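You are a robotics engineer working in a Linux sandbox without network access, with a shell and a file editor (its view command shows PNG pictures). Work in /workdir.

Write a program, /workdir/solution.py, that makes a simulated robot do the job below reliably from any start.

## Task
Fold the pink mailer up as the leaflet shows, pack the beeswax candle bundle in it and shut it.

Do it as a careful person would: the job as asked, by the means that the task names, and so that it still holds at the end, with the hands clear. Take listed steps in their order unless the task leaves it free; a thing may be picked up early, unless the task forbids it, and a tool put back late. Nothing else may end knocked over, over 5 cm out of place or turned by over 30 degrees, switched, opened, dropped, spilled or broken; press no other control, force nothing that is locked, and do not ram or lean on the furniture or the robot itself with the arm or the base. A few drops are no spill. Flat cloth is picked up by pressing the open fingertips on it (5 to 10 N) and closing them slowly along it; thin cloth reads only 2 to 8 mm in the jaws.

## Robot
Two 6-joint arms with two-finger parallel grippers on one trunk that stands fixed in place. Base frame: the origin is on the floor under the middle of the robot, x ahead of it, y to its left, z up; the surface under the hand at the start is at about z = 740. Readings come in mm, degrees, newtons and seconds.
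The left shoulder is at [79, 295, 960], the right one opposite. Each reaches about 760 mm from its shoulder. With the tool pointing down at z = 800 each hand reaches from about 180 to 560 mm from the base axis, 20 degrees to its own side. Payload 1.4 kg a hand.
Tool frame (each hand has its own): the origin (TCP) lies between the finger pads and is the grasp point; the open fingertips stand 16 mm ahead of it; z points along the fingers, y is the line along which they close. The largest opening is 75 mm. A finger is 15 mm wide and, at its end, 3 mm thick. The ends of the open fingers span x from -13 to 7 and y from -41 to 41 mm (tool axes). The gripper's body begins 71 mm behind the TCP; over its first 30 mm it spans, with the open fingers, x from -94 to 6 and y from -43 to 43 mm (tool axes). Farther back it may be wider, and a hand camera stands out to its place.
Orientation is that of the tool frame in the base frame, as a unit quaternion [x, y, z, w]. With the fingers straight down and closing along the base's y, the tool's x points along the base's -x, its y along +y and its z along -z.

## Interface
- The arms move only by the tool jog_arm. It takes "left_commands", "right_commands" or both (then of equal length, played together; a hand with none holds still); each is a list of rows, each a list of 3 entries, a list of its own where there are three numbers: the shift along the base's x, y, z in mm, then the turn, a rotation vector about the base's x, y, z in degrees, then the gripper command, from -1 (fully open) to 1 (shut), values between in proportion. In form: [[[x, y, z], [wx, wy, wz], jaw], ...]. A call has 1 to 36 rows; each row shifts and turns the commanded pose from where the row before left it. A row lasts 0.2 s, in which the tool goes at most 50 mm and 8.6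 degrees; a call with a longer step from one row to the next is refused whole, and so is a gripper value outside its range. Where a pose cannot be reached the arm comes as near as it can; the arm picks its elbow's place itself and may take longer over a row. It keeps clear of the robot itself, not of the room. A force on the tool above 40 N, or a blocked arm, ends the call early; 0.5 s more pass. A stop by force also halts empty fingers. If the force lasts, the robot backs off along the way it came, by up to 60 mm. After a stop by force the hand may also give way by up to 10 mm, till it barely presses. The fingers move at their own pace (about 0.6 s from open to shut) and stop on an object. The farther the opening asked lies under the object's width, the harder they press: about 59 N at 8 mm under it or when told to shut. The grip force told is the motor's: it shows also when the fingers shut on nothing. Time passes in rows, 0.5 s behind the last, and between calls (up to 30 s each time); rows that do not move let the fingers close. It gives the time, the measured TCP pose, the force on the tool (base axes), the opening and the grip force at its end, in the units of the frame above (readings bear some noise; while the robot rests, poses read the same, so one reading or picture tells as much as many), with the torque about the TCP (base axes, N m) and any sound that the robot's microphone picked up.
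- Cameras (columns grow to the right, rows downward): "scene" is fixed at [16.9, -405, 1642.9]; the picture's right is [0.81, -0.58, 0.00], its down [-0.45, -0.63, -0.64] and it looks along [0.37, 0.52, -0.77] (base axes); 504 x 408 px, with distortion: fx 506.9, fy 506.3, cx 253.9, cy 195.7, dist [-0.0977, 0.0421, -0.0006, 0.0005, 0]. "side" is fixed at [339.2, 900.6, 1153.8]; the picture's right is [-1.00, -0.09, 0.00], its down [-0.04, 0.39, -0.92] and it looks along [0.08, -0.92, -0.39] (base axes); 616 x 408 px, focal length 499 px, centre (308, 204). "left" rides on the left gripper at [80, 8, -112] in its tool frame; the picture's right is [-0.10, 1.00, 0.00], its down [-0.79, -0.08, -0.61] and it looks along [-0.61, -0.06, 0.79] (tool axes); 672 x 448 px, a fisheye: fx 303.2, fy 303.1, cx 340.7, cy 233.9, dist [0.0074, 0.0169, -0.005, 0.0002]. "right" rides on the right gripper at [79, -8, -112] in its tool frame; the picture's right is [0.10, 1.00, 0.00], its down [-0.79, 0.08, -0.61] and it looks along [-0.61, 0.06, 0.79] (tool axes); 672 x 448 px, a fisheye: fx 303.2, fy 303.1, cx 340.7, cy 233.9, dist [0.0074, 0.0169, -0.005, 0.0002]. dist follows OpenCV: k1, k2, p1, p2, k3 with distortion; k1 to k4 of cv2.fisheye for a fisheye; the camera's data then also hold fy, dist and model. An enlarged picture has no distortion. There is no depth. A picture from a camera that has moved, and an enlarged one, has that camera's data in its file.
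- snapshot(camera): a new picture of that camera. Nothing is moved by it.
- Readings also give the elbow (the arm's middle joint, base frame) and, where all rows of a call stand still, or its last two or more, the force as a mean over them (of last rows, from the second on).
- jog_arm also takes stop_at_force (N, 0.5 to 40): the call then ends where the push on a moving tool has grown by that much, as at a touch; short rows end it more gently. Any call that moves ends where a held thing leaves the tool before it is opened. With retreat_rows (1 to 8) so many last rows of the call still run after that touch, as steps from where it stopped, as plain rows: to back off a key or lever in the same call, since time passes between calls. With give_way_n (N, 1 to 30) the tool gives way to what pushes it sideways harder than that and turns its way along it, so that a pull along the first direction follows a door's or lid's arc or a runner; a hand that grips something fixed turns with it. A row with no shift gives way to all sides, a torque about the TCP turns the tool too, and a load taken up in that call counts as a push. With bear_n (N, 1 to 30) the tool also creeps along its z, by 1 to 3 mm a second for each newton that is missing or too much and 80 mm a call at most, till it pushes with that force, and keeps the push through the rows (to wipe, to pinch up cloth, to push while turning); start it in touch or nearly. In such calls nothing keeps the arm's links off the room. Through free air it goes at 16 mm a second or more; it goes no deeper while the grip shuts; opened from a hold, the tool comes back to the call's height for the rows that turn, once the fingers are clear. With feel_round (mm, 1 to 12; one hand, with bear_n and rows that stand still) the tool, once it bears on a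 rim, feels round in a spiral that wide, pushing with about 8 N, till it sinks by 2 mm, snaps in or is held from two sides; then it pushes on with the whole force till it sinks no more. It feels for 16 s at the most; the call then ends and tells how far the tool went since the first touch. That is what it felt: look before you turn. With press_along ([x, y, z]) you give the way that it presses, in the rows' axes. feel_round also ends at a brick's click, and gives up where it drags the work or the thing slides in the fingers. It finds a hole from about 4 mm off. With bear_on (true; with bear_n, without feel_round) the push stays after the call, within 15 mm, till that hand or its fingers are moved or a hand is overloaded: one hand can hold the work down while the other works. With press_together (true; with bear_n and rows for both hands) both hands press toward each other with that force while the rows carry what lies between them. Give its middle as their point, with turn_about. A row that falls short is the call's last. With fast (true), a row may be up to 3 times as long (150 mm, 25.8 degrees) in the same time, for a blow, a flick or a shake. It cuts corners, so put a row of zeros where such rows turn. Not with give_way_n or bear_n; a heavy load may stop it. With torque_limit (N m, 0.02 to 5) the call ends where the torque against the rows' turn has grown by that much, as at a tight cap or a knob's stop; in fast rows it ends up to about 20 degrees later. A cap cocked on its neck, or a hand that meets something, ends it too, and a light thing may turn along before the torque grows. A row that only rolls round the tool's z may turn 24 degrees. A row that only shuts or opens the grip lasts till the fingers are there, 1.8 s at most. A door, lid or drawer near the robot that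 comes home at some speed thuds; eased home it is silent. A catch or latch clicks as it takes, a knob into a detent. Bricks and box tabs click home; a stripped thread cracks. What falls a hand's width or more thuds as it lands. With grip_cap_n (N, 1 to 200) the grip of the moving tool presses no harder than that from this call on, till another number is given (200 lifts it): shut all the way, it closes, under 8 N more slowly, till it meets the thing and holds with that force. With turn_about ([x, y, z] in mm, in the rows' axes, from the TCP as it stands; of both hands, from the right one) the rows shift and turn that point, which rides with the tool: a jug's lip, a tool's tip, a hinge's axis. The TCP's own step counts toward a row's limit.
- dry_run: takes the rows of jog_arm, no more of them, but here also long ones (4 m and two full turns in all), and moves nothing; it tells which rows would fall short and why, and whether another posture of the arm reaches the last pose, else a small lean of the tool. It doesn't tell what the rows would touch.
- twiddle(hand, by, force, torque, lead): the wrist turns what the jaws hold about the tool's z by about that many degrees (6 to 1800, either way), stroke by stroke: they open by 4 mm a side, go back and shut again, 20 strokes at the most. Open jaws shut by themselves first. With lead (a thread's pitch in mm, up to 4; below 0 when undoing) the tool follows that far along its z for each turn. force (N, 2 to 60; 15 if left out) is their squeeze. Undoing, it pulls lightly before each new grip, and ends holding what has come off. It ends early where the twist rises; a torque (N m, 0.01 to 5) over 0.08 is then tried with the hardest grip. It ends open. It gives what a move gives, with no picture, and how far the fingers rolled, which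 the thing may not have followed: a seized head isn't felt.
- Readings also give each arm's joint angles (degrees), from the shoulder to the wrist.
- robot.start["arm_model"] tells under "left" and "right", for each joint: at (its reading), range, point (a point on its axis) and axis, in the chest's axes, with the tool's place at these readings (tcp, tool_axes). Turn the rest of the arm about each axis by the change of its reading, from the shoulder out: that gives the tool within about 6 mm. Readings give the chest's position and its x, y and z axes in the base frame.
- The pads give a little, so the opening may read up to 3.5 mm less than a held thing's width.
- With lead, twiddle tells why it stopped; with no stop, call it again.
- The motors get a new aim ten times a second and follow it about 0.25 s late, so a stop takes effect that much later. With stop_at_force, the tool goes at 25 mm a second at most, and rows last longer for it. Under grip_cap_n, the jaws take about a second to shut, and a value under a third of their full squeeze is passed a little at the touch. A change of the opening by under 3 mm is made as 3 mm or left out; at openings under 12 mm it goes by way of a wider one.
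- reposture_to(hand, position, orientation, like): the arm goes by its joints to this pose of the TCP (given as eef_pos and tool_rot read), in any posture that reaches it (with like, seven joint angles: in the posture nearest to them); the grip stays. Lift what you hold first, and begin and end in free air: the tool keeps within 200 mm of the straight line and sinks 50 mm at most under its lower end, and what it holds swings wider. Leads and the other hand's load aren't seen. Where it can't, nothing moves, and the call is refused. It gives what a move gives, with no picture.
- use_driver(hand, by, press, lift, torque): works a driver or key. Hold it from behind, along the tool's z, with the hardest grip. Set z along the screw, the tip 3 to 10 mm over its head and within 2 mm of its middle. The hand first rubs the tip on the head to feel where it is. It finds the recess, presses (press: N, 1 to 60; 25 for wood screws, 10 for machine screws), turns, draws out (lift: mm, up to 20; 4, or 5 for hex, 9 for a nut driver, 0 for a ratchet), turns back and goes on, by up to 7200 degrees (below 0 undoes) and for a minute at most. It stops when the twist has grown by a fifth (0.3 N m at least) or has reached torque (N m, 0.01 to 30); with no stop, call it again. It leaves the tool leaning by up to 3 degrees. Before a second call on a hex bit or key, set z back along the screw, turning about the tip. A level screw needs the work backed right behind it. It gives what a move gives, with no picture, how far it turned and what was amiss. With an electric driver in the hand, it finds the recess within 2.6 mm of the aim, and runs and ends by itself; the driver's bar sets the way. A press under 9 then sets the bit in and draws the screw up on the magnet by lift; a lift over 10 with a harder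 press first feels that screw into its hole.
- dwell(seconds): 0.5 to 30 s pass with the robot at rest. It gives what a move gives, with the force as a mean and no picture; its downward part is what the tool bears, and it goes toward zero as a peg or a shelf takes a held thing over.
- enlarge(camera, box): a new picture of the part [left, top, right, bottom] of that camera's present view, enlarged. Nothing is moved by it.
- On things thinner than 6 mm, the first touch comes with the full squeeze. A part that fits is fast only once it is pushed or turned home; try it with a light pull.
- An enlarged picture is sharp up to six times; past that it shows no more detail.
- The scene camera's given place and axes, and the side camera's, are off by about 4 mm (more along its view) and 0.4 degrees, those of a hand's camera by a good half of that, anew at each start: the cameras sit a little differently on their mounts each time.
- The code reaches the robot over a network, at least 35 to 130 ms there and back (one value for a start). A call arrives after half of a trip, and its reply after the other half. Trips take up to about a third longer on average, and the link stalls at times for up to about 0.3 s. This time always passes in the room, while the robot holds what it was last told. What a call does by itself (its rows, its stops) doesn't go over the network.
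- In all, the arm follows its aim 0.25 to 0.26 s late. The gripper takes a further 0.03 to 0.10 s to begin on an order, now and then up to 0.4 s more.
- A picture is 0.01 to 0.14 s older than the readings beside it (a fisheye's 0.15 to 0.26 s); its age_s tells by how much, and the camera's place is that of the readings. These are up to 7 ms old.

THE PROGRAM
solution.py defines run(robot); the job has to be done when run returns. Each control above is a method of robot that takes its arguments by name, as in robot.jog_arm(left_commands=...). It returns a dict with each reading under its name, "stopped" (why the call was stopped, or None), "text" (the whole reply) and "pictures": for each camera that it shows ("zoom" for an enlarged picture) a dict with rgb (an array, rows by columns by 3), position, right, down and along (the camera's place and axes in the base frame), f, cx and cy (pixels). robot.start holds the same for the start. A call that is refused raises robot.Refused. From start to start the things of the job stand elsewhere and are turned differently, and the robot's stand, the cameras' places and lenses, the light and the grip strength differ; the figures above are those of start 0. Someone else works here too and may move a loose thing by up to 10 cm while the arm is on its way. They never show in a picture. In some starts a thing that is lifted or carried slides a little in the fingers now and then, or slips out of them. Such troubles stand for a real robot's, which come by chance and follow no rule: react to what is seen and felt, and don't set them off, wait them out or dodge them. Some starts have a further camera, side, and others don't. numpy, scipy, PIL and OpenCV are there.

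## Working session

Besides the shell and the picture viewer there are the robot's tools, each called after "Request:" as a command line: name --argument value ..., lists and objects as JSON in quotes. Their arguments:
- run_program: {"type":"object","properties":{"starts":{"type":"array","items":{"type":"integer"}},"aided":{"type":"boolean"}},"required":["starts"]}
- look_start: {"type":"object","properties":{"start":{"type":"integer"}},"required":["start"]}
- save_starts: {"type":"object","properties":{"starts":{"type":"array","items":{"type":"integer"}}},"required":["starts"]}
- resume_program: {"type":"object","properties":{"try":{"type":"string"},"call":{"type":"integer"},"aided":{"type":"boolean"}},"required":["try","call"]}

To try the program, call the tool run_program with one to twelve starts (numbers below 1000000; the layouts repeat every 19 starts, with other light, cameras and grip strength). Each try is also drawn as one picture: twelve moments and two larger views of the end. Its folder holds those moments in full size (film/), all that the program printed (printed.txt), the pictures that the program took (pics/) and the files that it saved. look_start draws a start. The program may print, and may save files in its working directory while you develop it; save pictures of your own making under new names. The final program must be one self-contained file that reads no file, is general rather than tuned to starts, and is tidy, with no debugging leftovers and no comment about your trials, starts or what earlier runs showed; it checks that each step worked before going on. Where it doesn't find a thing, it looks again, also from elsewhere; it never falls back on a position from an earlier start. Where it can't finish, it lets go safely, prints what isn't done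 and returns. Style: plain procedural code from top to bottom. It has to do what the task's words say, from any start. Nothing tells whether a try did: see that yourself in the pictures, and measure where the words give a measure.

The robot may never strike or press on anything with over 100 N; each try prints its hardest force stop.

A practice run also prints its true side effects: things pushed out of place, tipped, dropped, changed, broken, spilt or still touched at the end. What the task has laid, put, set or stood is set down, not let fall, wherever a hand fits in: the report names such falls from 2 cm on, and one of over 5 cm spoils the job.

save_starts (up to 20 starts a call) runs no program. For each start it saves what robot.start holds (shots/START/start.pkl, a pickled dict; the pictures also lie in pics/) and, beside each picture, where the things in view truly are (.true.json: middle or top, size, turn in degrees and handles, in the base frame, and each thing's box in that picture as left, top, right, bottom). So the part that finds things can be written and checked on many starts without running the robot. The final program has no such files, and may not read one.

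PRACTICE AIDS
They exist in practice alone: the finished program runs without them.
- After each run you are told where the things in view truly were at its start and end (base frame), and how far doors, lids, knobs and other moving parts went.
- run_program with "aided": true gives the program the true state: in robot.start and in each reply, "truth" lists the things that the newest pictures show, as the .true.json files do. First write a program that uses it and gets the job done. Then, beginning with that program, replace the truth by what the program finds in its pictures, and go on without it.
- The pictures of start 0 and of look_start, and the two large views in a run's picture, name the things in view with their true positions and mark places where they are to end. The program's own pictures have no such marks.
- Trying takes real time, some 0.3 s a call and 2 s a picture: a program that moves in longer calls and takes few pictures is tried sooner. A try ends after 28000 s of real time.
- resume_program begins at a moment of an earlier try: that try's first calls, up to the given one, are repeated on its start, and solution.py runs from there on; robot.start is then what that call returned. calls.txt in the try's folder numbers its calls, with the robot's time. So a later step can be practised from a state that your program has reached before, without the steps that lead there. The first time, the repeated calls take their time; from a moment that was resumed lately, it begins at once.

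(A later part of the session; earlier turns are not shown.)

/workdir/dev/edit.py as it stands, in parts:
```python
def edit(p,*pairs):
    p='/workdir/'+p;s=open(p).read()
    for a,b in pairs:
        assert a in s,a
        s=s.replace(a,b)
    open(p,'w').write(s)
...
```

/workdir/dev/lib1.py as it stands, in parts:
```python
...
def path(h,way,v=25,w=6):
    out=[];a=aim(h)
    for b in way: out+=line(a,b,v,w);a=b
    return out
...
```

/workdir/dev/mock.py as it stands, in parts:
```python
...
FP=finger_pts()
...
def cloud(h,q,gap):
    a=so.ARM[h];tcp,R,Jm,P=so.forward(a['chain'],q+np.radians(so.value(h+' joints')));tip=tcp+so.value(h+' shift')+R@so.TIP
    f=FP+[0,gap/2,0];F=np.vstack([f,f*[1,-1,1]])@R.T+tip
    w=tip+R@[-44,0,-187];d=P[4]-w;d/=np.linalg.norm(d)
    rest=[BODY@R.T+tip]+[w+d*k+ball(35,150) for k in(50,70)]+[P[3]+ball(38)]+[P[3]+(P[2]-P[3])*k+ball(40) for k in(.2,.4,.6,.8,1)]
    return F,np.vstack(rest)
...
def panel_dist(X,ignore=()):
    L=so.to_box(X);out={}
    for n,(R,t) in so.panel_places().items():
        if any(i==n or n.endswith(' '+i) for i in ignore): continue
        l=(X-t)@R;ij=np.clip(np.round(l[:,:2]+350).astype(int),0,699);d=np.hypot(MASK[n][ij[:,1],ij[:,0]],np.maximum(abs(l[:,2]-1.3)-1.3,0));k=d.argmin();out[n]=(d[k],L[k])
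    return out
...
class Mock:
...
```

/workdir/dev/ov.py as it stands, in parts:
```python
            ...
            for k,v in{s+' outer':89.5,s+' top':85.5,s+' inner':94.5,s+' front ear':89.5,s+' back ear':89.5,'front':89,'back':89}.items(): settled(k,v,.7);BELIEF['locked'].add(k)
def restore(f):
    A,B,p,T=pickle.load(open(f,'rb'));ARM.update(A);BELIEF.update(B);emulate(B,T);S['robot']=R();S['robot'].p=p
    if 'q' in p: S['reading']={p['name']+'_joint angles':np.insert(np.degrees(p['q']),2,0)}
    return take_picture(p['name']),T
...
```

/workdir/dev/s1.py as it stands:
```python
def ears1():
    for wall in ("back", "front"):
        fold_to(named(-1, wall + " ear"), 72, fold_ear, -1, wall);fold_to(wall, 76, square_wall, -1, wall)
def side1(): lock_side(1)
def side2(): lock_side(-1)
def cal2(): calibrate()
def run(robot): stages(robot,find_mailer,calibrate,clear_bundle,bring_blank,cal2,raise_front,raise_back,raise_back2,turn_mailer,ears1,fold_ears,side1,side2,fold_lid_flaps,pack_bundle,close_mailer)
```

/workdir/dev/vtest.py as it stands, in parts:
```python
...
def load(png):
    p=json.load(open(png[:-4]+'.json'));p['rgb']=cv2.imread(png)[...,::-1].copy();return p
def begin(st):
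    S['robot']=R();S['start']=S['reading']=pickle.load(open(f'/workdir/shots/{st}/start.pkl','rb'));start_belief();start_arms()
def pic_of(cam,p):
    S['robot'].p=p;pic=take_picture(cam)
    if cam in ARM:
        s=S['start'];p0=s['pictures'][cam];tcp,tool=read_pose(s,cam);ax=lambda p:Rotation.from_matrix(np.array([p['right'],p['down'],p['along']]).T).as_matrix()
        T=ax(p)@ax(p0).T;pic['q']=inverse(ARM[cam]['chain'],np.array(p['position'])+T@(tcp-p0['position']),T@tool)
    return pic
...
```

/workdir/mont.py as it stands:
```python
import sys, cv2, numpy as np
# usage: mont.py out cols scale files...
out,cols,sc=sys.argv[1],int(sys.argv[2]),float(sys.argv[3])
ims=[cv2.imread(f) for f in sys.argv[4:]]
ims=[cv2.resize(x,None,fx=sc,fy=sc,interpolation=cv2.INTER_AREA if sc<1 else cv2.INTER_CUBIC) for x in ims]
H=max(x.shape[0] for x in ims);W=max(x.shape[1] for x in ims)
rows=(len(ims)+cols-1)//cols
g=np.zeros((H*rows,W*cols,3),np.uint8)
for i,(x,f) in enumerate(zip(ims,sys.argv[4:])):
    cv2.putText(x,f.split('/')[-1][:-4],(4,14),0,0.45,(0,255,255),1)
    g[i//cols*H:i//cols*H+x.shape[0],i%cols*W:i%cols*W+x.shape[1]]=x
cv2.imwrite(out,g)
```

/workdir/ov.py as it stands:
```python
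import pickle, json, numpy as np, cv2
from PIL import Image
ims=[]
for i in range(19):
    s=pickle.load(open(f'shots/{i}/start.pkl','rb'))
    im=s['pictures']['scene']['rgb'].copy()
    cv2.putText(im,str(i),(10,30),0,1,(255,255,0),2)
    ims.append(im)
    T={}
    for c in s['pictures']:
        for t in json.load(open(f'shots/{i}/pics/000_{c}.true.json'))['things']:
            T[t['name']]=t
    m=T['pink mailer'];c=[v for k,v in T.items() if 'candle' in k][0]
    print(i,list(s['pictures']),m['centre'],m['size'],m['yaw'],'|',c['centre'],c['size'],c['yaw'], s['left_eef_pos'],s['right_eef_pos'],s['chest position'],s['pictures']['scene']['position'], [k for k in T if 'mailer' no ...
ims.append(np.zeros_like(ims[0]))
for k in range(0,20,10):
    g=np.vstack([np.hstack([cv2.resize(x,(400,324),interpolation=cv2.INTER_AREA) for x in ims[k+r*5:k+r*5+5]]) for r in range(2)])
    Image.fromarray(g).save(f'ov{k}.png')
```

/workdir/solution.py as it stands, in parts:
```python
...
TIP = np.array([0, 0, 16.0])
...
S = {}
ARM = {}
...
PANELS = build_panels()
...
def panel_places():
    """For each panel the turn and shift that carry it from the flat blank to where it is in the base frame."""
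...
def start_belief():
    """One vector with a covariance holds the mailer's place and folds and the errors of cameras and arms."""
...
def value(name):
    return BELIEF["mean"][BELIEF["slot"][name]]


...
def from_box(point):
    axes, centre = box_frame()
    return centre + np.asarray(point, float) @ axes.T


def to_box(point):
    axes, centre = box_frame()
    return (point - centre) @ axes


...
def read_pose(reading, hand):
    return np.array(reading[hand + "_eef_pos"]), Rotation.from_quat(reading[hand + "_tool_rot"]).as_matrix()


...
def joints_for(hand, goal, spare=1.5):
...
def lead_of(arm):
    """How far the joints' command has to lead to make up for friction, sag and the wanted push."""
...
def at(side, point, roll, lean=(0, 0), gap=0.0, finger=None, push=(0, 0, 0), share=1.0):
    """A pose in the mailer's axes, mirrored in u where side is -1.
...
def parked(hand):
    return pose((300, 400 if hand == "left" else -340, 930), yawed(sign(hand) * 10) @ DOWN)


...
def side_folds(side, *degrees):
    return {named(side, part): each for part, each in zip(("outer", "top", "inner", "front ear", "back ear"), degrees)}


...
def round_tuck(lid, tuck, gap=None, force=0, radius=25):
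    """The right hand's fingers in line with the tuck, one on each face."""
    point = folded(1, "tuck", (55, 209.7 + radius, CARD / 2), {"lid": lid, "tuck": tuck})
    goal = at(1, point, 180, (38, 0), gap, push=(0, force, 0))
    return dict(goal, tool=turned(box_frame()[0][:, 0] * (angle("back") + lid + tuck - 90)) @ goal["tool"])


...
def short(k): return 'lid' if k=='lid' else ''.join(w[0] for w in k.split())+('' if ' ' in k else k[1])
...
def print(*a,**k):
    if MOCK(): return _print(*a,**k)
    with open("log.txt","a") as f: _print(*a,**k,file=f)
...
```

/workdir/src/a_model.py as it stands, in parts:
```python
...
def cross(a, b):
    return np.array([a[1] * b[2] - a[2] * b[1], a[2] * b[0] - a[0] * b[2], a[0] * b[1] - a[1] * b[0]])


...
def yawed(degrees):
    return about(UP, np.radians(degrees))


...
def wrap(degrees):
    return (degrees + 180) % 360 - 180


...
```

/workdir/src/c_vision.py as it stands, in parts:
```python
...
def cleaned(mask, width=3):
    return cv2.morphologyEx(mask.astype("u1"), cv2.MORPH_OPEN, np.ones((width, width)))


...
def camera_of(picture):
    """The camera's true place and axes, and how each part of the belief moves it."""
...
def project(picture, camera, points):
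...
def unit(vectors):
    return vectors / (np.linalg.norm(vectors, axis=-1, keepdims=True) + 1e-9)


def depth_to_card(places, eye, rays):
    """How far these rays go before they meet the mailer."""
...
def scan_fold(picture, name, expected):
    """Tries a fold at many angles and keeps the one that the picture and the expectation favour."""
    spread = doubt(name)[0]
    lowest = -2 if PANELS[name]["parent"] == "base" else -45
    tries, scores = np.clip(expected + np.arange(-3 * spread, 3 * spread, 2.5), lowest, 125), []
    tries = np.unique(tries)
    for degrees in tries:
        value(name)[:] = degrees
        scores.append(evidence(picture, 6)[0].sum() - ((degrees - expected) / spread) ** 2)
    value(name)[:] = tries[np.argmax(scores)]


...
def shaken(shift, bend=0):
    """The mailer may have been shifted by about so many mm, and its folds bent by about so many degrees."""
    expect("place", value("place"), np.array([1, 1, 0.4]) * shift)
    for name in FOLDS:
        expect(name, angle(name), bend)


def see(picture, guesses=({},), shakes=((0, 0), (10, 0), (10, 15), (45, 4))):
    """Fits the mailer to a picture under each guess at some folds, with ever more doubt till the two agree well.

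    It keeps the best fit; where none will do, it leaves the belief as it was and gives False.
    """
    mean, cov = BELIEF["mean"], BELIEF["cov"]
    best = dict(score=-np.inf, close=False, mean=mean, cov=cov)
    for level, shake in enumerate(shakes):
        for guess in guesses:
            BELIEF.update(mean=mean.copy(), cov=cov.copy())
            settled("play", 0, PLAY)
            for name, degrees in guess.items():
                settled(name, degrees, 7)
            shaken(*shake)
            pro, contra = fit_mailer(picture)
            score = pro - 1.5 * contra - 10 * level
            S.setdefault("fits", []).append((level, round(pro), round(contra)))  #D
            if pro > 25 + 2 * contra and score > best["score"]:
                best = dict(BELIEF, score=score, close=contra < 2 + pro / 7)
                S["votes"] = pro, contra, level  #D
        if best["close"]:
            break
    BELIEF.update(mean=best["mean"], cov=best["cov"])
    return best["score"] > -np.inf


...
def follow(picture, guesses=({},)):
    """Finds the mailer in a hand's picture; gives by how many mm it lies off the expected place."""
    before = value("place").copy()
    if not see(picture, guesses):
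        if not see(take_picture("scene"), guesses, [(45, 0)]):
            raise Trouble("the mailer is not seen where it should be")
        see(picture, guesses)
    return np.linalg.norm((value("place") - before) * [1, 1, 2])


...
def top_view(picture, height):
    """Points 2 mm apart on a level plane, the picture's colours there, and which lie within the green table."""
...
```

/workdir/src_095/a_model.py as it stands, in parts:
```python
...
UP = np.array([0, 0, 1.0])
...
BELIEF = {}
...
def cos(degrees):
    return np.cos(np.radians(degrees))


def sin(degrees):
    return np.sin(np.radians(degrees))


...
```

```bash
cd /workdir; cat /tmp/events.log | cut -c1-300; sed -i "s/^def restore(f):/def restore(f):/" dev/ov.py; python3 dev/ov.py /tmp/o.png fit 1.2 runs/095_start2/re_004.pkl runs/095_start2/re_066.pkl runs/095_start2/re_123.pkl runs/095_start2/re_095.pkl
```

```text
[('runs/095_start0', 124), ('runs/095_start1', 93), ('runs/095_start2', 132), ('runs/095_start7', 102), ('runs/095_start9', 128), ('runs/095_start13', 88), ('runs/095_start14', 144), ('runs/095_start17', 130)]
```

View /tmp/o.png

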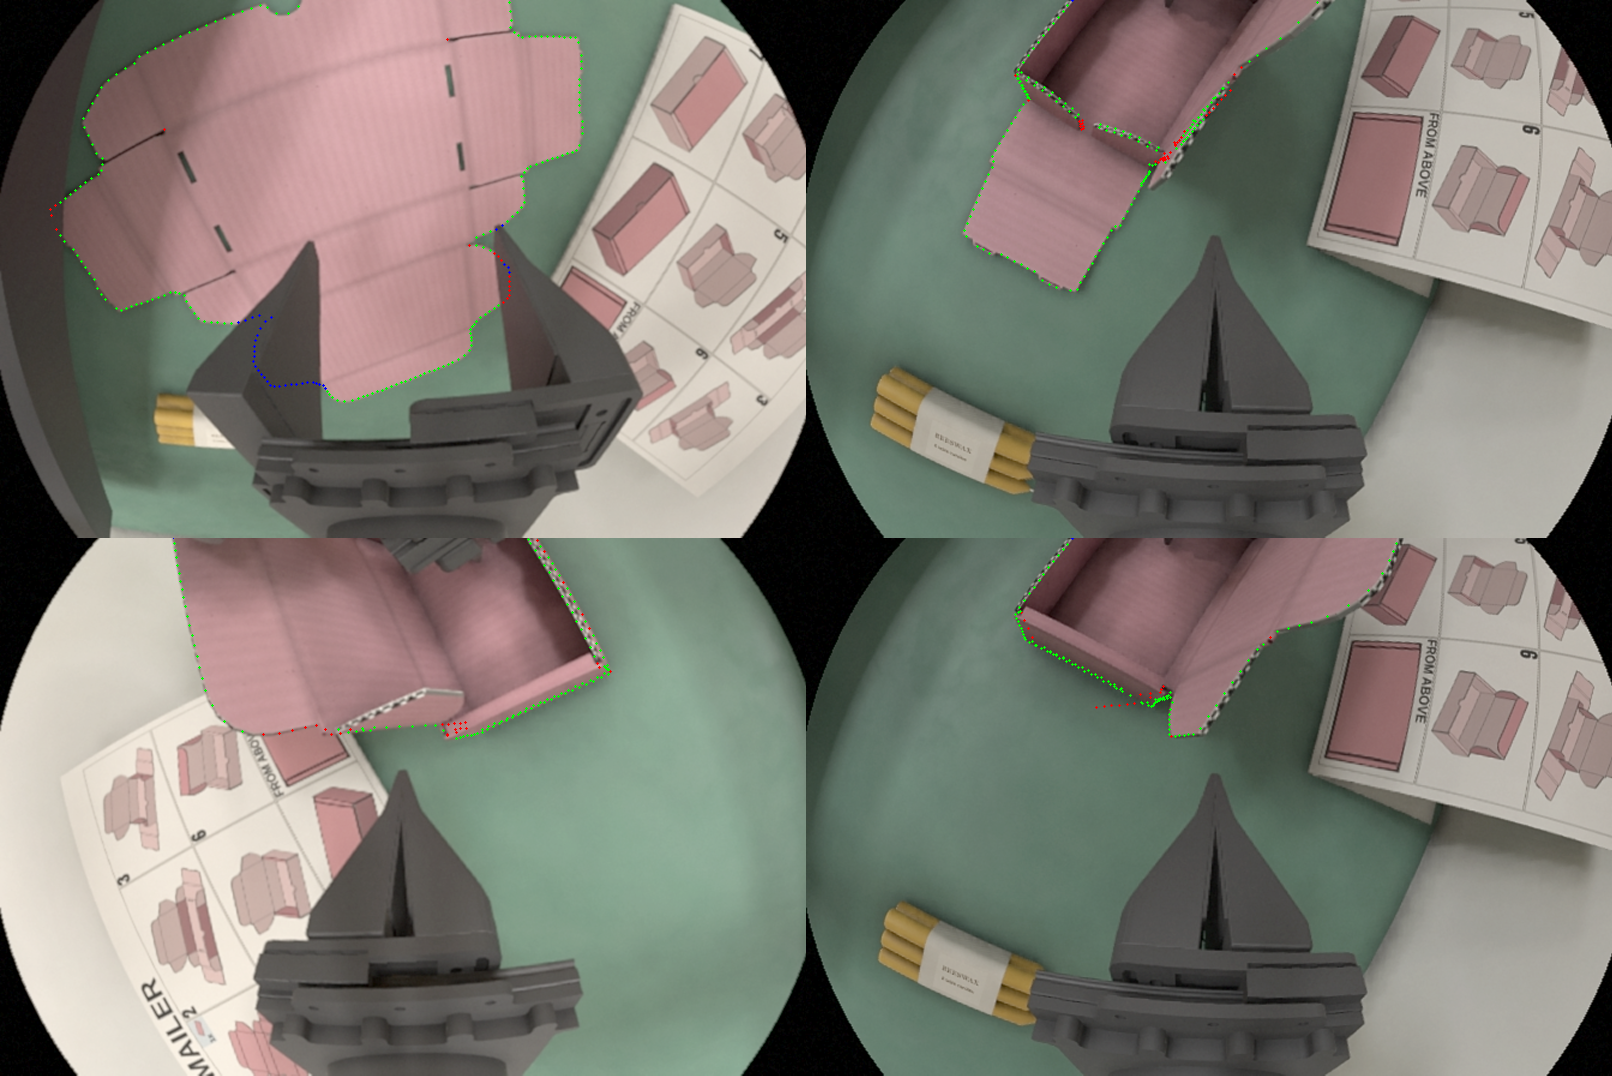

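```bash
cd /workdir; cat > /tmp/e3.py <<'E'
import sys;sys.path.insert(0,'dev');from edit import *
edit('src/c_vision.py',
('shakes=((0, 0), (10, 0), (10, 15), (45, 4))','shifts=(0, 10, 45)'),
('for level, shake in enumerate(shakes):','for level, shift in enumerate(shifts):'),
('shaken(*shake)','shaken(shift)'),
('[(45, 0)]','[45]'),
('pro - 1.5 * contra - 10 * level','pro - 1.5 * contra - 10 * level - 3 * (guess is not guesses[0])'),
('close=contra < 2 + pro / 7','close=contra < 4 + pro / 6'),
('''    lowest = -2 if PANELS[name]["parent"] == "base" else -45
    tries, scores = np.clip(expected + np.arange(-3 * spread, 3 * spread, 2.5), lowest, 125), []
    tries = np.unique(tries)
''','''    lowest = -40 if name == "lid" else -22 if name.endswith(("ear", "wing", "tuck")) else -2
    tries, scores = np.unique(np.clip(expected + np.arange(-3 * spread, 3 * spread, 2.5), lowest, 125)), []
'''))
E
python3 /tmp/e3.py; NOMOCK=1 ./mk.sh s1.py; cat > dev/w2.py <<'E'
import sys;sys.path.insert(0,'/workdir/dev')
from mock import *
from solution import *
S['robot']=Mock(6)
n,name,A,B,St=pickle.load(open('/workdir/runs/093_start4/ck_side1.pkl','rb'));ARM.update(A);S.update(St);start_belief()
value('place')[:]=382,0,-90
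for h in ARM: ARM[h]['heading']=np.zeros(6)
def folds(**k):
    for a,v in {**side_folds(1,90,85,95,90,90),**side_folds(-1,90,85,95,90,90),'front':89,'back':89,'lid':6,'tuck':-10,'left wing':88,'right wing':88,**k}.items(): value(a)[:]=v
def test(tag,gw,gh,ign=()):
    C={};Cc={}
    for h,g in (('right',gw),('left',gh)):
        q=joints_for(h,g,3)
        if q is None: return tag+' unreach '+h
        ARM[h].update(q=q,push=g['push'],gap=g['gap'] or 0)
        C[h]=cloud(h,ARM[h]['q'],ARM[h]['gap']);Cc[h]=np.vstack(cloud(h,ARM[h]['q']+lead_of(ARM[h]),ARM[h]['gap']))
    beam=min(np.hypot(np.maximum(X[:,0]-150,0),np.maximum(abs(X[:,2]-875)-45,0)).min() for X in Cc.values())
    dc=cKDTree(Cc['left']).query(Cc['right'])[0].min()
    P={h:panel_dist(np.vstack([C[h][1],C[h][0][np.tile(FP[:,2]<-12,2)]])) for h in C}
    return f'{tag} b{beam:.0f} h{dc:.0f} '+' '.join(f'{h[0]}:{short(k)}{v[0]:.0f}' for h in P for k,v in P[h].items() if v[0]<14 and k in('front','back','lid','tuck','right wing','left top','left wing') and (h[0]+k) not in ign)
if __name__=='__main__':
  ign=('rtuck','rlid','rright wing')
  for p,r,l in (((-33,-8),10,(-35,-12)),((-30,-16),10,(-35,-14)),((-25,-18),10,(-33,-13)),((-25,-20),0,(-35,-12)),((-25,-20),-10,(-35,-12)),((-20,-20),0,(-36,-14)),((-25,-22),10,(-35,-10))):
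    H=at(1,(*p,2),r,l,push=(0,-3,-14));o=[]
    folds();o.append(test('hov',round_tuck(6,4,60,radius=62),H,ign));o.append(test('grip',round_tuck(6,0,60),H,ign))
    folds(lid=-2,tuck=50);o.append(test('leant',round_tuck(-4,60,0,2),H,ign))
    folds();aside=np.array(p)+.2*np.array(l);o.append(test('in',parked('right'),at(1,(*aside,100),r,l)));o.append(test('in',parked('right'),at(1,(*aside,25),r,l)))
    print(p,r,l,' | '.join(o))
  folds(lid=-17,tuck=48)
  st=pickle.load(open('/workdir/shots/0/start.pkl','rb'));p0=st['pictures']['right'];tcp0,tool0=read_pose(st,'right');ax0=np.array([p0['right'],p0['down'],p0['along']]).T
  for pt,r,l in (((10,-35,120),180,(20,-20)),((-30,-35,130),180,(0,-20)),((-10,-40,150),180,(-5,-20)),((0,-50,140),150,(0,-20)),((0,-60,130),120,(5,-15)),((0,-70,120),100,(10,-10)),((20,-70,120),90,(10,-10)),((0,-45,170),180,(0,-15))):
    g=at(1,pt,r,l,75);tcp=g['tip']-g['tool']@TIP;T=g['tool']@tool0.T;cam=(tcp+T@(p0['position']-tcp0),T@ax0)
    X=from_box([(u,v,25) for u in(-80,80) for v in(-25,35)]);px=project(p0,cam,X);vis=depth_to_card(panel_places(),cam[0],unit(X-cam[0]))>np.linalg.norm(X-cam[0],axis=1)
    print(pt,r,l,test('',g,parked('left')),to_box(cam[0]).round(),px.round().tolist(),vis*1)
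E
python3 dev/w2.py
```

```text
(-33, -8) 10 (-35, -12) hov b112 h109 l:fr9 l:tu4 l:lw0 l:lt7 | grip b112 h98 l:fr9 l:tu4 l:lw0 l:lt7 | leant b112 h91 l:fr9 l:tu0 l:lw2 l:lt7 | in b136 h305  | in b136 h326 l:lw0
(-30, -16) 10 (-35, -14) hov b99 h108 l:fr0 l:lw4 l:lt9 | grip b99 h98 l:fr0 l:lw4 l:lt9 | leant b99 h84 l:fr0 l:tu3 l:lw12 l:lt9 | in b136 h300  | in b127 h323 l:fr11 l:lw3
(-25, -18) 10 (-33, -13) hov b102 h97 l:fr0 l:lw7 | grip b102 h86 l:fr0 l:lw7 | leant b102 h74 l:fr0 l:tu3 | in b136 h292  | in b132 h315 l:fr10 l:lw5
(-25, -20) 0 (-35, -12) hov b97 h105 l:fr0 l:lw8 | grip b97 h94 l:fr0 l:lw8 | leant b97 h78 l:fr0 l:tu8 | in b136 h296  | in b124 h322 l:fr9 l:lw4
(-25, -20) -10 (-35, -12) hov b89 h108 l:fr0 l:lw8 l:lt11 | grip b89 h98 l:fr0 l:lw8 l:lt11 | leant b89 h78 l:fr0 l:tu13 l:lt11 | in b134 h297  | in b117 h321 l:fr10 l:lw6
(-20, -20) 0 (-36, -14) hov b89 h106 l:fr0 l:lw12 | grip b89 h96 l:fr0 l:lw12 | leant b89 h76 l:fr0 | in b136 h293  | in b115 h319 l:fr7 l:lw8
(-25, -22) 10 (-35, -10) hov b105 h102 l:fr0 l:tu12 l:lw7 l:lt13 | grip b105 h91 l:fr0 l:tu12 l:lw7 l:lt13 | leant b105 h81 l:fr0 l:tu0 l:lw14 l:lt13 | in b136 h296  | in b136 h318 l:fr9 l:lw3
(10, -35, 120) 180 (20, -20)  b112 h306  [128. -66. 210.] [[365.0, 186.0], [306.0, 168.0], [388.0, 9.0], [296.0, -2.0]] [1 1 0 0]
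(-30, -35, 130) 180 (0, -20)  b115 h191  [ 49. -71. 254.] [[365.0, 192.0], [303.0, 176.0], [394.0, -1.0], [315.0, -6.0]] [1 1 1 1]
(-10, -40, 150) 180 (-5, -20)  b113 h196  [ 58. -78. 280.] [[361.0, 212.0], [305.0, 198.0], [388.0, 40.0], [318.0, 34.0]] [1 1 1 1]
(0, -50, 140) 150 (0, -20)  b89 h232  [  73. -125.  250.] [[391.0, 198.0], [337.0, 207.0], [316.0, 34.0], [258.0, 65.0]] [1 1 1 1]
(0, -60, 130) 120 (5, -15)  b57 h271  [  57. -155.  233.] [[399.0, 178.0], [360.0, 211.0], [240.0, 84.0], [216.0, 136.0]] [1 1 1 1]
(0, -70, 120) 100 (10, -10)  b53 h305  [  43. -168.  228.] [[399.0, 177.0], [375.0, 221.0], [214.0, 150.0], [214.0, 204.0]] [1 1 1 1]
(20, -70, 120) 90 (10, -10)  b53 h335  [  49. -170.  230.] [[427.0, 168.0], [410.0, 214.0], [244.0, 168.0], [251.0, 220.0]] [1 1 1 1]
(0, -45, 170) 180 (0, -15)  b120 h228  [ 79. -70. 297.] [[351.0, 196.0], [297.0, 184.0], [371.0, 36.0], [304.0, 30.0]] [1 1 1 1]
```

```bash
cd /workdir; cat > dev/w3.py <<'E'
import sys;sys.path.insert(0,'/workdir/dev')
from w2 import *
import itertools
res=[]
def cl(g,keys):
    q=joints_for('left',g,3)
    if q is None: return [-9]*len(keys)
    C=cloud('left',q,0);P=panel_dist(np.vstack([C[1],C[0][np.tile(FP[:,2]<-12,2)]]),ignore=('outer','inner','ear','base','right wing','right top','back'));return [P[k][0] for k in keys]
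for u,v,r,lu,lv in itertools.product((-22,-10,2),(-8,-12),(-15,0,15,30),(-30,-36,-42),(-10,-13)):
    H=at(1,(u,v,2),r,(lu,lv));folds();a=cl(H,('front','left wing','left top','tuck'))
    if min(a[:3])<3: continue
    b=cl(at(1,(u+.2*lu,v+.2*lv,25),r,(lu,lv)),('left wing','tuck'));folds(lid=-2,tuck=50);c=cl(H,('tuck',))
    res.append((min(a[:3]+b[:1]+[c[0]+3]),u,v,r,lu,lv,np.round(a+b+c)))
for x in sorted(res,key=lambda x:-x[0])[:8]:
    folds(lid=-2,tuck=50);print(x[1:],test('',round_tuck(-4,60,0,2),at(1,(x[1],x[2],2),x[3],x[4:6],push=(0,-3,-14)),('rtuck','rlid','rright wing')))
E
time python3 dev/w3.py
```

```text
(2, -12, -15, -30, -10, array([ 7., 27., 27., 24., 31., 31.,  6.]))  b95 h51 l:fr7 l:tu6
(-10, -12, -15, -30, -10, array([ 7., 26., 27., 23., 20., 30.,  5.]))  b95 h57 l:fr7 l:tu5
(-22, -12, -15, -30, -10, array([ 7., 15., 16., 21.,  9., 28.,  4.]))  b94 h66 l:fr7 l:tu4
(2, -8, 0, -30, -13, array([ 9., 29., 22., 19., 23., 28.,  3.]))  b105 h50 l:fr9 l:tu3
(2, -12, 0, -30, -13, array([ 6., 30., 23., 23., 24., 32.,  7.]))  b102 h49 l:fr6 l:tu7
(-10, -12, 0, -30, -13, array([ 6., 18., 34., 22., 12., 31.,  6.]))  b103 h55 l:fr6 l:tu6
(-10, -8, 0, -30, -13, array([ 9., 17., 34., 18., 11., 27.,  2.]))  b106 h57 l:fr9 l:tu2
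(2, -8, -15, -30, -10, array([ 6., 25., 27., 19., 27., 27.,  2.]))  b99 h52 l:fr6 l:tu2
real	0m1.599s
user	0m1.532s
sys	0m0.103s
```

```bash
cd /workdir; ls runs/095_start2/pics | wc -l; ls runs/095_start2/pics | sed -n '1,6p;30,36p' | tr '\n' ' '; ls runs/095_start2/pics | tail -8 | tr '\n' ' '
```

```text
286
000_left.json 000_left.png 000_right.json 000_right.png 000_scene.json 000_scene.png 028_right.png 049_left.json 049_left.png 061_left.json 061_left.png 063_right.json 063_right.png 936_right.json 936_right.png 939_left.json 939_left.png 943_right.json 943_right.png 987_zoom.json 987_zoom.png 
```

```bash
cd /workdir; cat > dev/b1.py <<'E'
import sys,re,os;sys.path.insert(0,'/workdir/dev')
from vtest import *
def collect():
  out=[]
  for d in sorted(glob.glob('runs/095_start*')):
    st=int(d.split('start')[1]);begin(st);ck=lambda n:pickle.load(open(f'{d}/ck_{n}.pkl','rb'))
    calls=[int(l.split()[0]) for l in open(d+'/calls.txt') if 'snapshot' in l]
    pics=sorted([f for f in glob.glob(d+'/pics/*.json') if 'zoom' not in f and '000_' not in f],key=lambda f:int(os.path.basename(f).split('_')[0]))
    assert len(pics)==len(calls),(len(pics),len(calls))
    B=ck('cal2')[3]
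    for a,b in(('calibrate','clear_bundle'),('fold_lid_flaps','pack_bundle')):
        if not os.path.exists(f'{d}/ck_{b}.pkl'): continue
        T=ck(a)[4]['true']['bundle']
        F=[f for f,c in zip(pics,calls) if ck(a)[0]<c<=ck(b)[0] and 'right' in f]
        if st==13 and a=='calibrate': F=F[1:];T=(472,-200,757,21)
        if st==13 and a!='calibrate': continue
        out.append((st,F[0],T,B))
  pickle.dump(out,open('/tmp/b1.pkl','wb'))
if not os.path.exists('/tmp/b1.pkl'): collect()
def hull(picture,heights,pc=(1,99)):
    wax=True
    for h in heights:
        points,(red,green,blue),table=top_view(picture,h);wax=wax&table&(red>green)&(green>1.6*blue+8)
    wax=cleaned(wax);densest=points.reshape(-1,2)[cv2.blur(wax.astype('f4'),(41,41)).argmax()]
    spots=points[(wax>0)&(np.linalg.norm(points-densest,axis=2)<150)];axes=np.linalg.eigh(np.cov(spots.T))[1]
    return spots,np.degrees(np.arctan2(axes[1,1],axes[0,1]))
for st,f,T,B in pickle.load(open('/tmp/b1.pkl','rb')):
    begin(st);n=len(BELIEF['mean'])
    for k,s in B['slot'].items(): value(k)[:]=B['mean'][s]
    pic=pic_of('right',load(f[:-5]+'.png'));A=yawed(T[3])[:2,:2];o=''
    for H in((24,),(9,25)):
        sp,yaw=hull(pic,H);l=(sp-T[:2])@A;lo,hi=np.percentile(l,(1,99),axis=0);o+=f' | {lo[0]:.0f}..{hi[0]:.0f} {lo[1]:.0f}..{hi[1]:.0f} c {(lo+hi)/2} {wrap(2*(yaw-T[3]))/2:.0f}'
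    print(st,'cam',((camera_of(pic)[0][:2]-T[:2])@A).round(),o)
E
python3 dev/b1.py
```

```text
Traceback (most recent call last):
  File "/workdir/dev/b1.py", line 19, in <module>
    if not os.path.exists('/tmp/b1.pkl'): collect()
                                          ~~~~~~~^^
  File "/workdir/dev/b1.py", line 9, in collect
    assert len(pics)==len(calls),(len(pics),len(calls))
           ^^^^^^^^^^^^^^^^^^^^^
AssertionError: (296, 297)
```

```bash
cd /workdir; python3 - <<'E'
s=open('dev/b1.py').read()
s=s.replace("    assert len(pics)==len(calls),(len(pics),len(calls))\n","    if len(pics)!=len(calls): print(st,len(pics),len(calls));continue\n").replace("if 'snapshot' in l]","if 's snapshot' in l]")
open('dev/b1.py','w').write(s)
E
head -3 runs/095_start1/calls.txt | cut -c1-200; python3 dev/b1.py
```

```text
1 3.8 s jog_arm
2 3.9 s snapshot
3 8.7 s jog_arm
6 296 297
0 cam [ 53. -12.]  | -71..69 -26..24 c [-0.8 -0.8] -0 | -70..69 -26..24 c [-0.4 -0.9] 0
0 cam [174.  -1.]  | -68..72 -23..25 c [2. 1.] -0 | -66..68 -23..25 c [1. 1.] -0
1 cam [-26. -13.]  | -73..64 -28..22 c [-4.6 -3.1] 0 | -73..64 -28..21 c [-4.6 -3.2] 0
1 cam [-152.  -18.]  | -81..64 -27..21 c [-8.6 -2.8] 2 | -75..-29 -27..21 c [-52.   -2.9] -86
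13 cam [-243.   -2.]  | -79..66 -23..25 c [-6.8  1. ] 5 | -72..66 -22..24 c [-2.9  1.2] 7
14 cam [76.  7.]  | -81..59 -23..25 c [-11.1   1.3] -0 | -81..58 -23..24 c [-11.3   0.9] -1
14 cam [164.   2.]  | -72..68 -16..32 c [-2.1  8.1] 0 | -72..62 -16..32 c [-4.7  8.1] 1
15 cam [-10.  13.]  | -58..81 -22..27 c [11.6  2.4] 0 | -58..81 -22..27 c [11.6  2.5] 1
15 cam [146.  -0.]  | -67..79 -24..24 c [ 6.2 -0.1] 1 | -65..73 -24..24 c [ 4.1 -0. ] 0
17 cam [81. 10.]  | -78..64 -24..26 c [-7.1  0.7] 0 | -77..63 -24..25 c [-7.1  0.8] 0
17 cam [141.   8.]  | -78..66 -24..26 c [-6.  1.] -1 | -78..60 -24..26 c [-9.  1.] -1
2 cam [-45. -11.]  | -81..56 -28..22 c [-12.3  -3. ] 0 | -81..56 -28..22 c [-12.3  -3.1] 0
2 cam [-153.  -14.]  | -86..58 -30..18 c [-14.1  -6. ] -0 | -80..-36 -30..18 c [-58.1  -6. ] 88
3 cam [85.  8.]  | -71..70 -25..25 c [-0.3  0. ] 1 | -70..70 -24..25 c [-0.2  0.3] 1
4 cam [-89.  -7.]  | -72..65 -22..28 c [-3.9  2.7] 1 | -72..64 -22..27 c [-4.   2.2] 1
4 cam [-147.   -8.]  | -83..59 -24..24 c [-12.1   0.1] 1 | -77..-33 -24..24 c [-55.    0.1] -90
7 cam [83.  9.]  | -73..67 -22..27 c [-2.9  2.3] 1 | -73..66 -22..27 c [-3.4  2.2] 0
7 cam [134.  15.]  | -77..69 -21..27 c [-3.9  2.8] 0 | -75..63 -21..27 c [-5.9  2.8] 0
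9 cam [-88. -14.]  | -75..62 -31..18 c [-6.4 -6.7] 1 | -74..62 -31..18 c [-6.2 -6.8] 0
9 cam [-150.   21.]  | -85..59 -30..18 c [-13.  -6.] -0 | -79..-35 -30..18 c [-57.  -6.] -81
```

```bash
cd /workdir; python3 - <<'E'
import json
for s in (2,9,12,1,15,14):
    print(s,[{k:v for k,v in t.items() if k!='box'} for t in json.load(open(f'shots/{s}/pics/000_scene.true.json'))['things'] if 'mailer' not in t['name'] and 'bundle' not in t['name']])
E
awk '/== pack_bundle/,0' runs/095_start2/log.txt | cut -c1-200 | head -12; awk '/== pack_bundle/,0' runs/095_start14/log.txt | cut -c1-200 | head; python3 mont.py /tmp/o.png 2 1.5 shots/2/pics/000_scene.png shots/9/pics/000_scene.png
```

```text
2 []
9 []
12 []
1 []
15 []
14 []
== pack_bundle call 875
  !! 1586.5 ['the left forearm leant on something, up to 5 N']
  see 134 l lfe 90/54(5) lbe 90/81(2) rt 84/61(4)
  !! 1593.5 ['the left forearm leant on something, up to 7 N']
[1595] stop: rw=88 lo=89/86 lfe=90/54 lt=86/91 tu=47 lbe=90/81 lid=-19 rfe=90?/81 ri=95/127 rt=84?/61 lw=87/82 | box [-4  7  1] 1
e[0.3 1.9 0.3] r[-0.1 -0.4 0.2] F[-1 7 -3] w0.0 g37
  see 135 r lfe 90/65(2) lbe 90/82(2) lt 86/94(8) ri 95/126(5)
[1615] [25, 64, 3, 0]: rw=88 lo=90/85 lfe=90/65 lt=86/94 tu=68/48 lbe=90/82 lid=25/-21 rfe=90?/81 ri=95?/126 rt=84/62 lw=87/83 | box [-1 12  1] 0
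e[-3.5 1.4 -1 ] r[0.1 0.6 0 ] F[-4 4 2] w45.6 g0 [-0.4  0.   0. ]
[1621] [42, 72, 3, 0]: rw=88 lo=90/85 lfe=90/65 lt=86/94 tu=72/48 lbe=90/82 lid=43/-21 rfe=90?/81 ri=95/126 rt=84/62 lw=87/83 | box [-1 13  1] 0
e[-0.5 -2 -1.6] r[-0.1 0.1 0.2] F[-4 3 2] w45.6 g0 [-1.3  0.1  0. ]
[1625] [52, 85, 4, 0]: rw=88 lo=90/85 lfe=90/65 lt=86/94 tu=81/48 lbe=90/82 lid=54/-21 rfe=90/81 ri=95?/126 rt=84/62 lw=88/83 | box [-1 12  1] 0
== pack_bundle call 1032
TROUBLE something is in the way of the left hand
[1846] end: rt=84/89 rbe=90?/85 rfe=90?/85 rw=71 lo=89/86 ba=89/78 li=91/95 lid=-21/-8 lbe=89/69 tu=48 lw=87 | box [-0  1  1] 0
```

View /tmp/o.png

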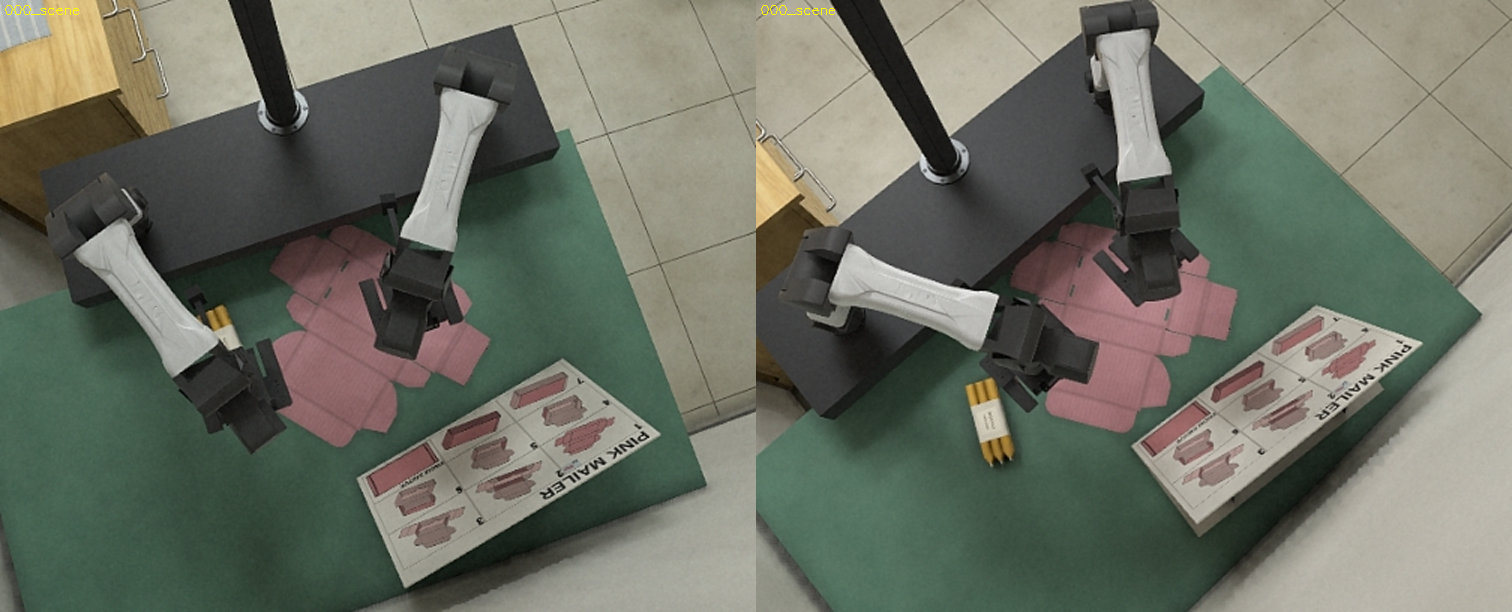

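```bash
cd /workdir; cat > /tmp/l.py <<'E'
import sys;sys.path.insert(0,'/workdir/dev')
from vtest import *
from scipy.optimize import least_squares
for st,px in ((2,[(357,477),(562,359),(405,588),(661,434)]),(9,[(1131-756,447),(1315-756,306),(1196-756,523),(1423-756,342)])):
    begin(st);p=dict(S['start']['pictures']['scene'],name='scene');cam=camera_of(p);px=np.array(px)/1.5
    def corners(x):
        a,b=np.r_[x[:2],742],np.r_[x[2:4],742];n=unit(np.cross(b-a,UP));up=x[4]*(cos(x[5])*UP+sin(x[5])*n);return np.array([a,b,a+up,b+up])
    r=least_squares(lambda x:(project(p,cam,corners(x))-px).ravel(),[560,-80,520,300,200,30]);print(st,r.x,r.cost,corners(r.x).round().tolist())
E
python3 /tmp/l.py
```

```text
2 [590.7 -76.2 512.  333.7 308.5  29. ] 0.09674329566003223 [[591.0, -76.0, 742.0], [512.0, 334.0, 742.0], [738.0, -48.0, 1012.0], [659.0, 362.0, 1012.0]]
9 [522.6 -88.8 564.  326.6 307.   29.1] 0.1269347791817354 [[523.0, -89.0, 742.0], [564.0, 327.0, 742.0], [671.0, -104.0, 1010.0], [713.0, 312.0, 1010.0]]
```

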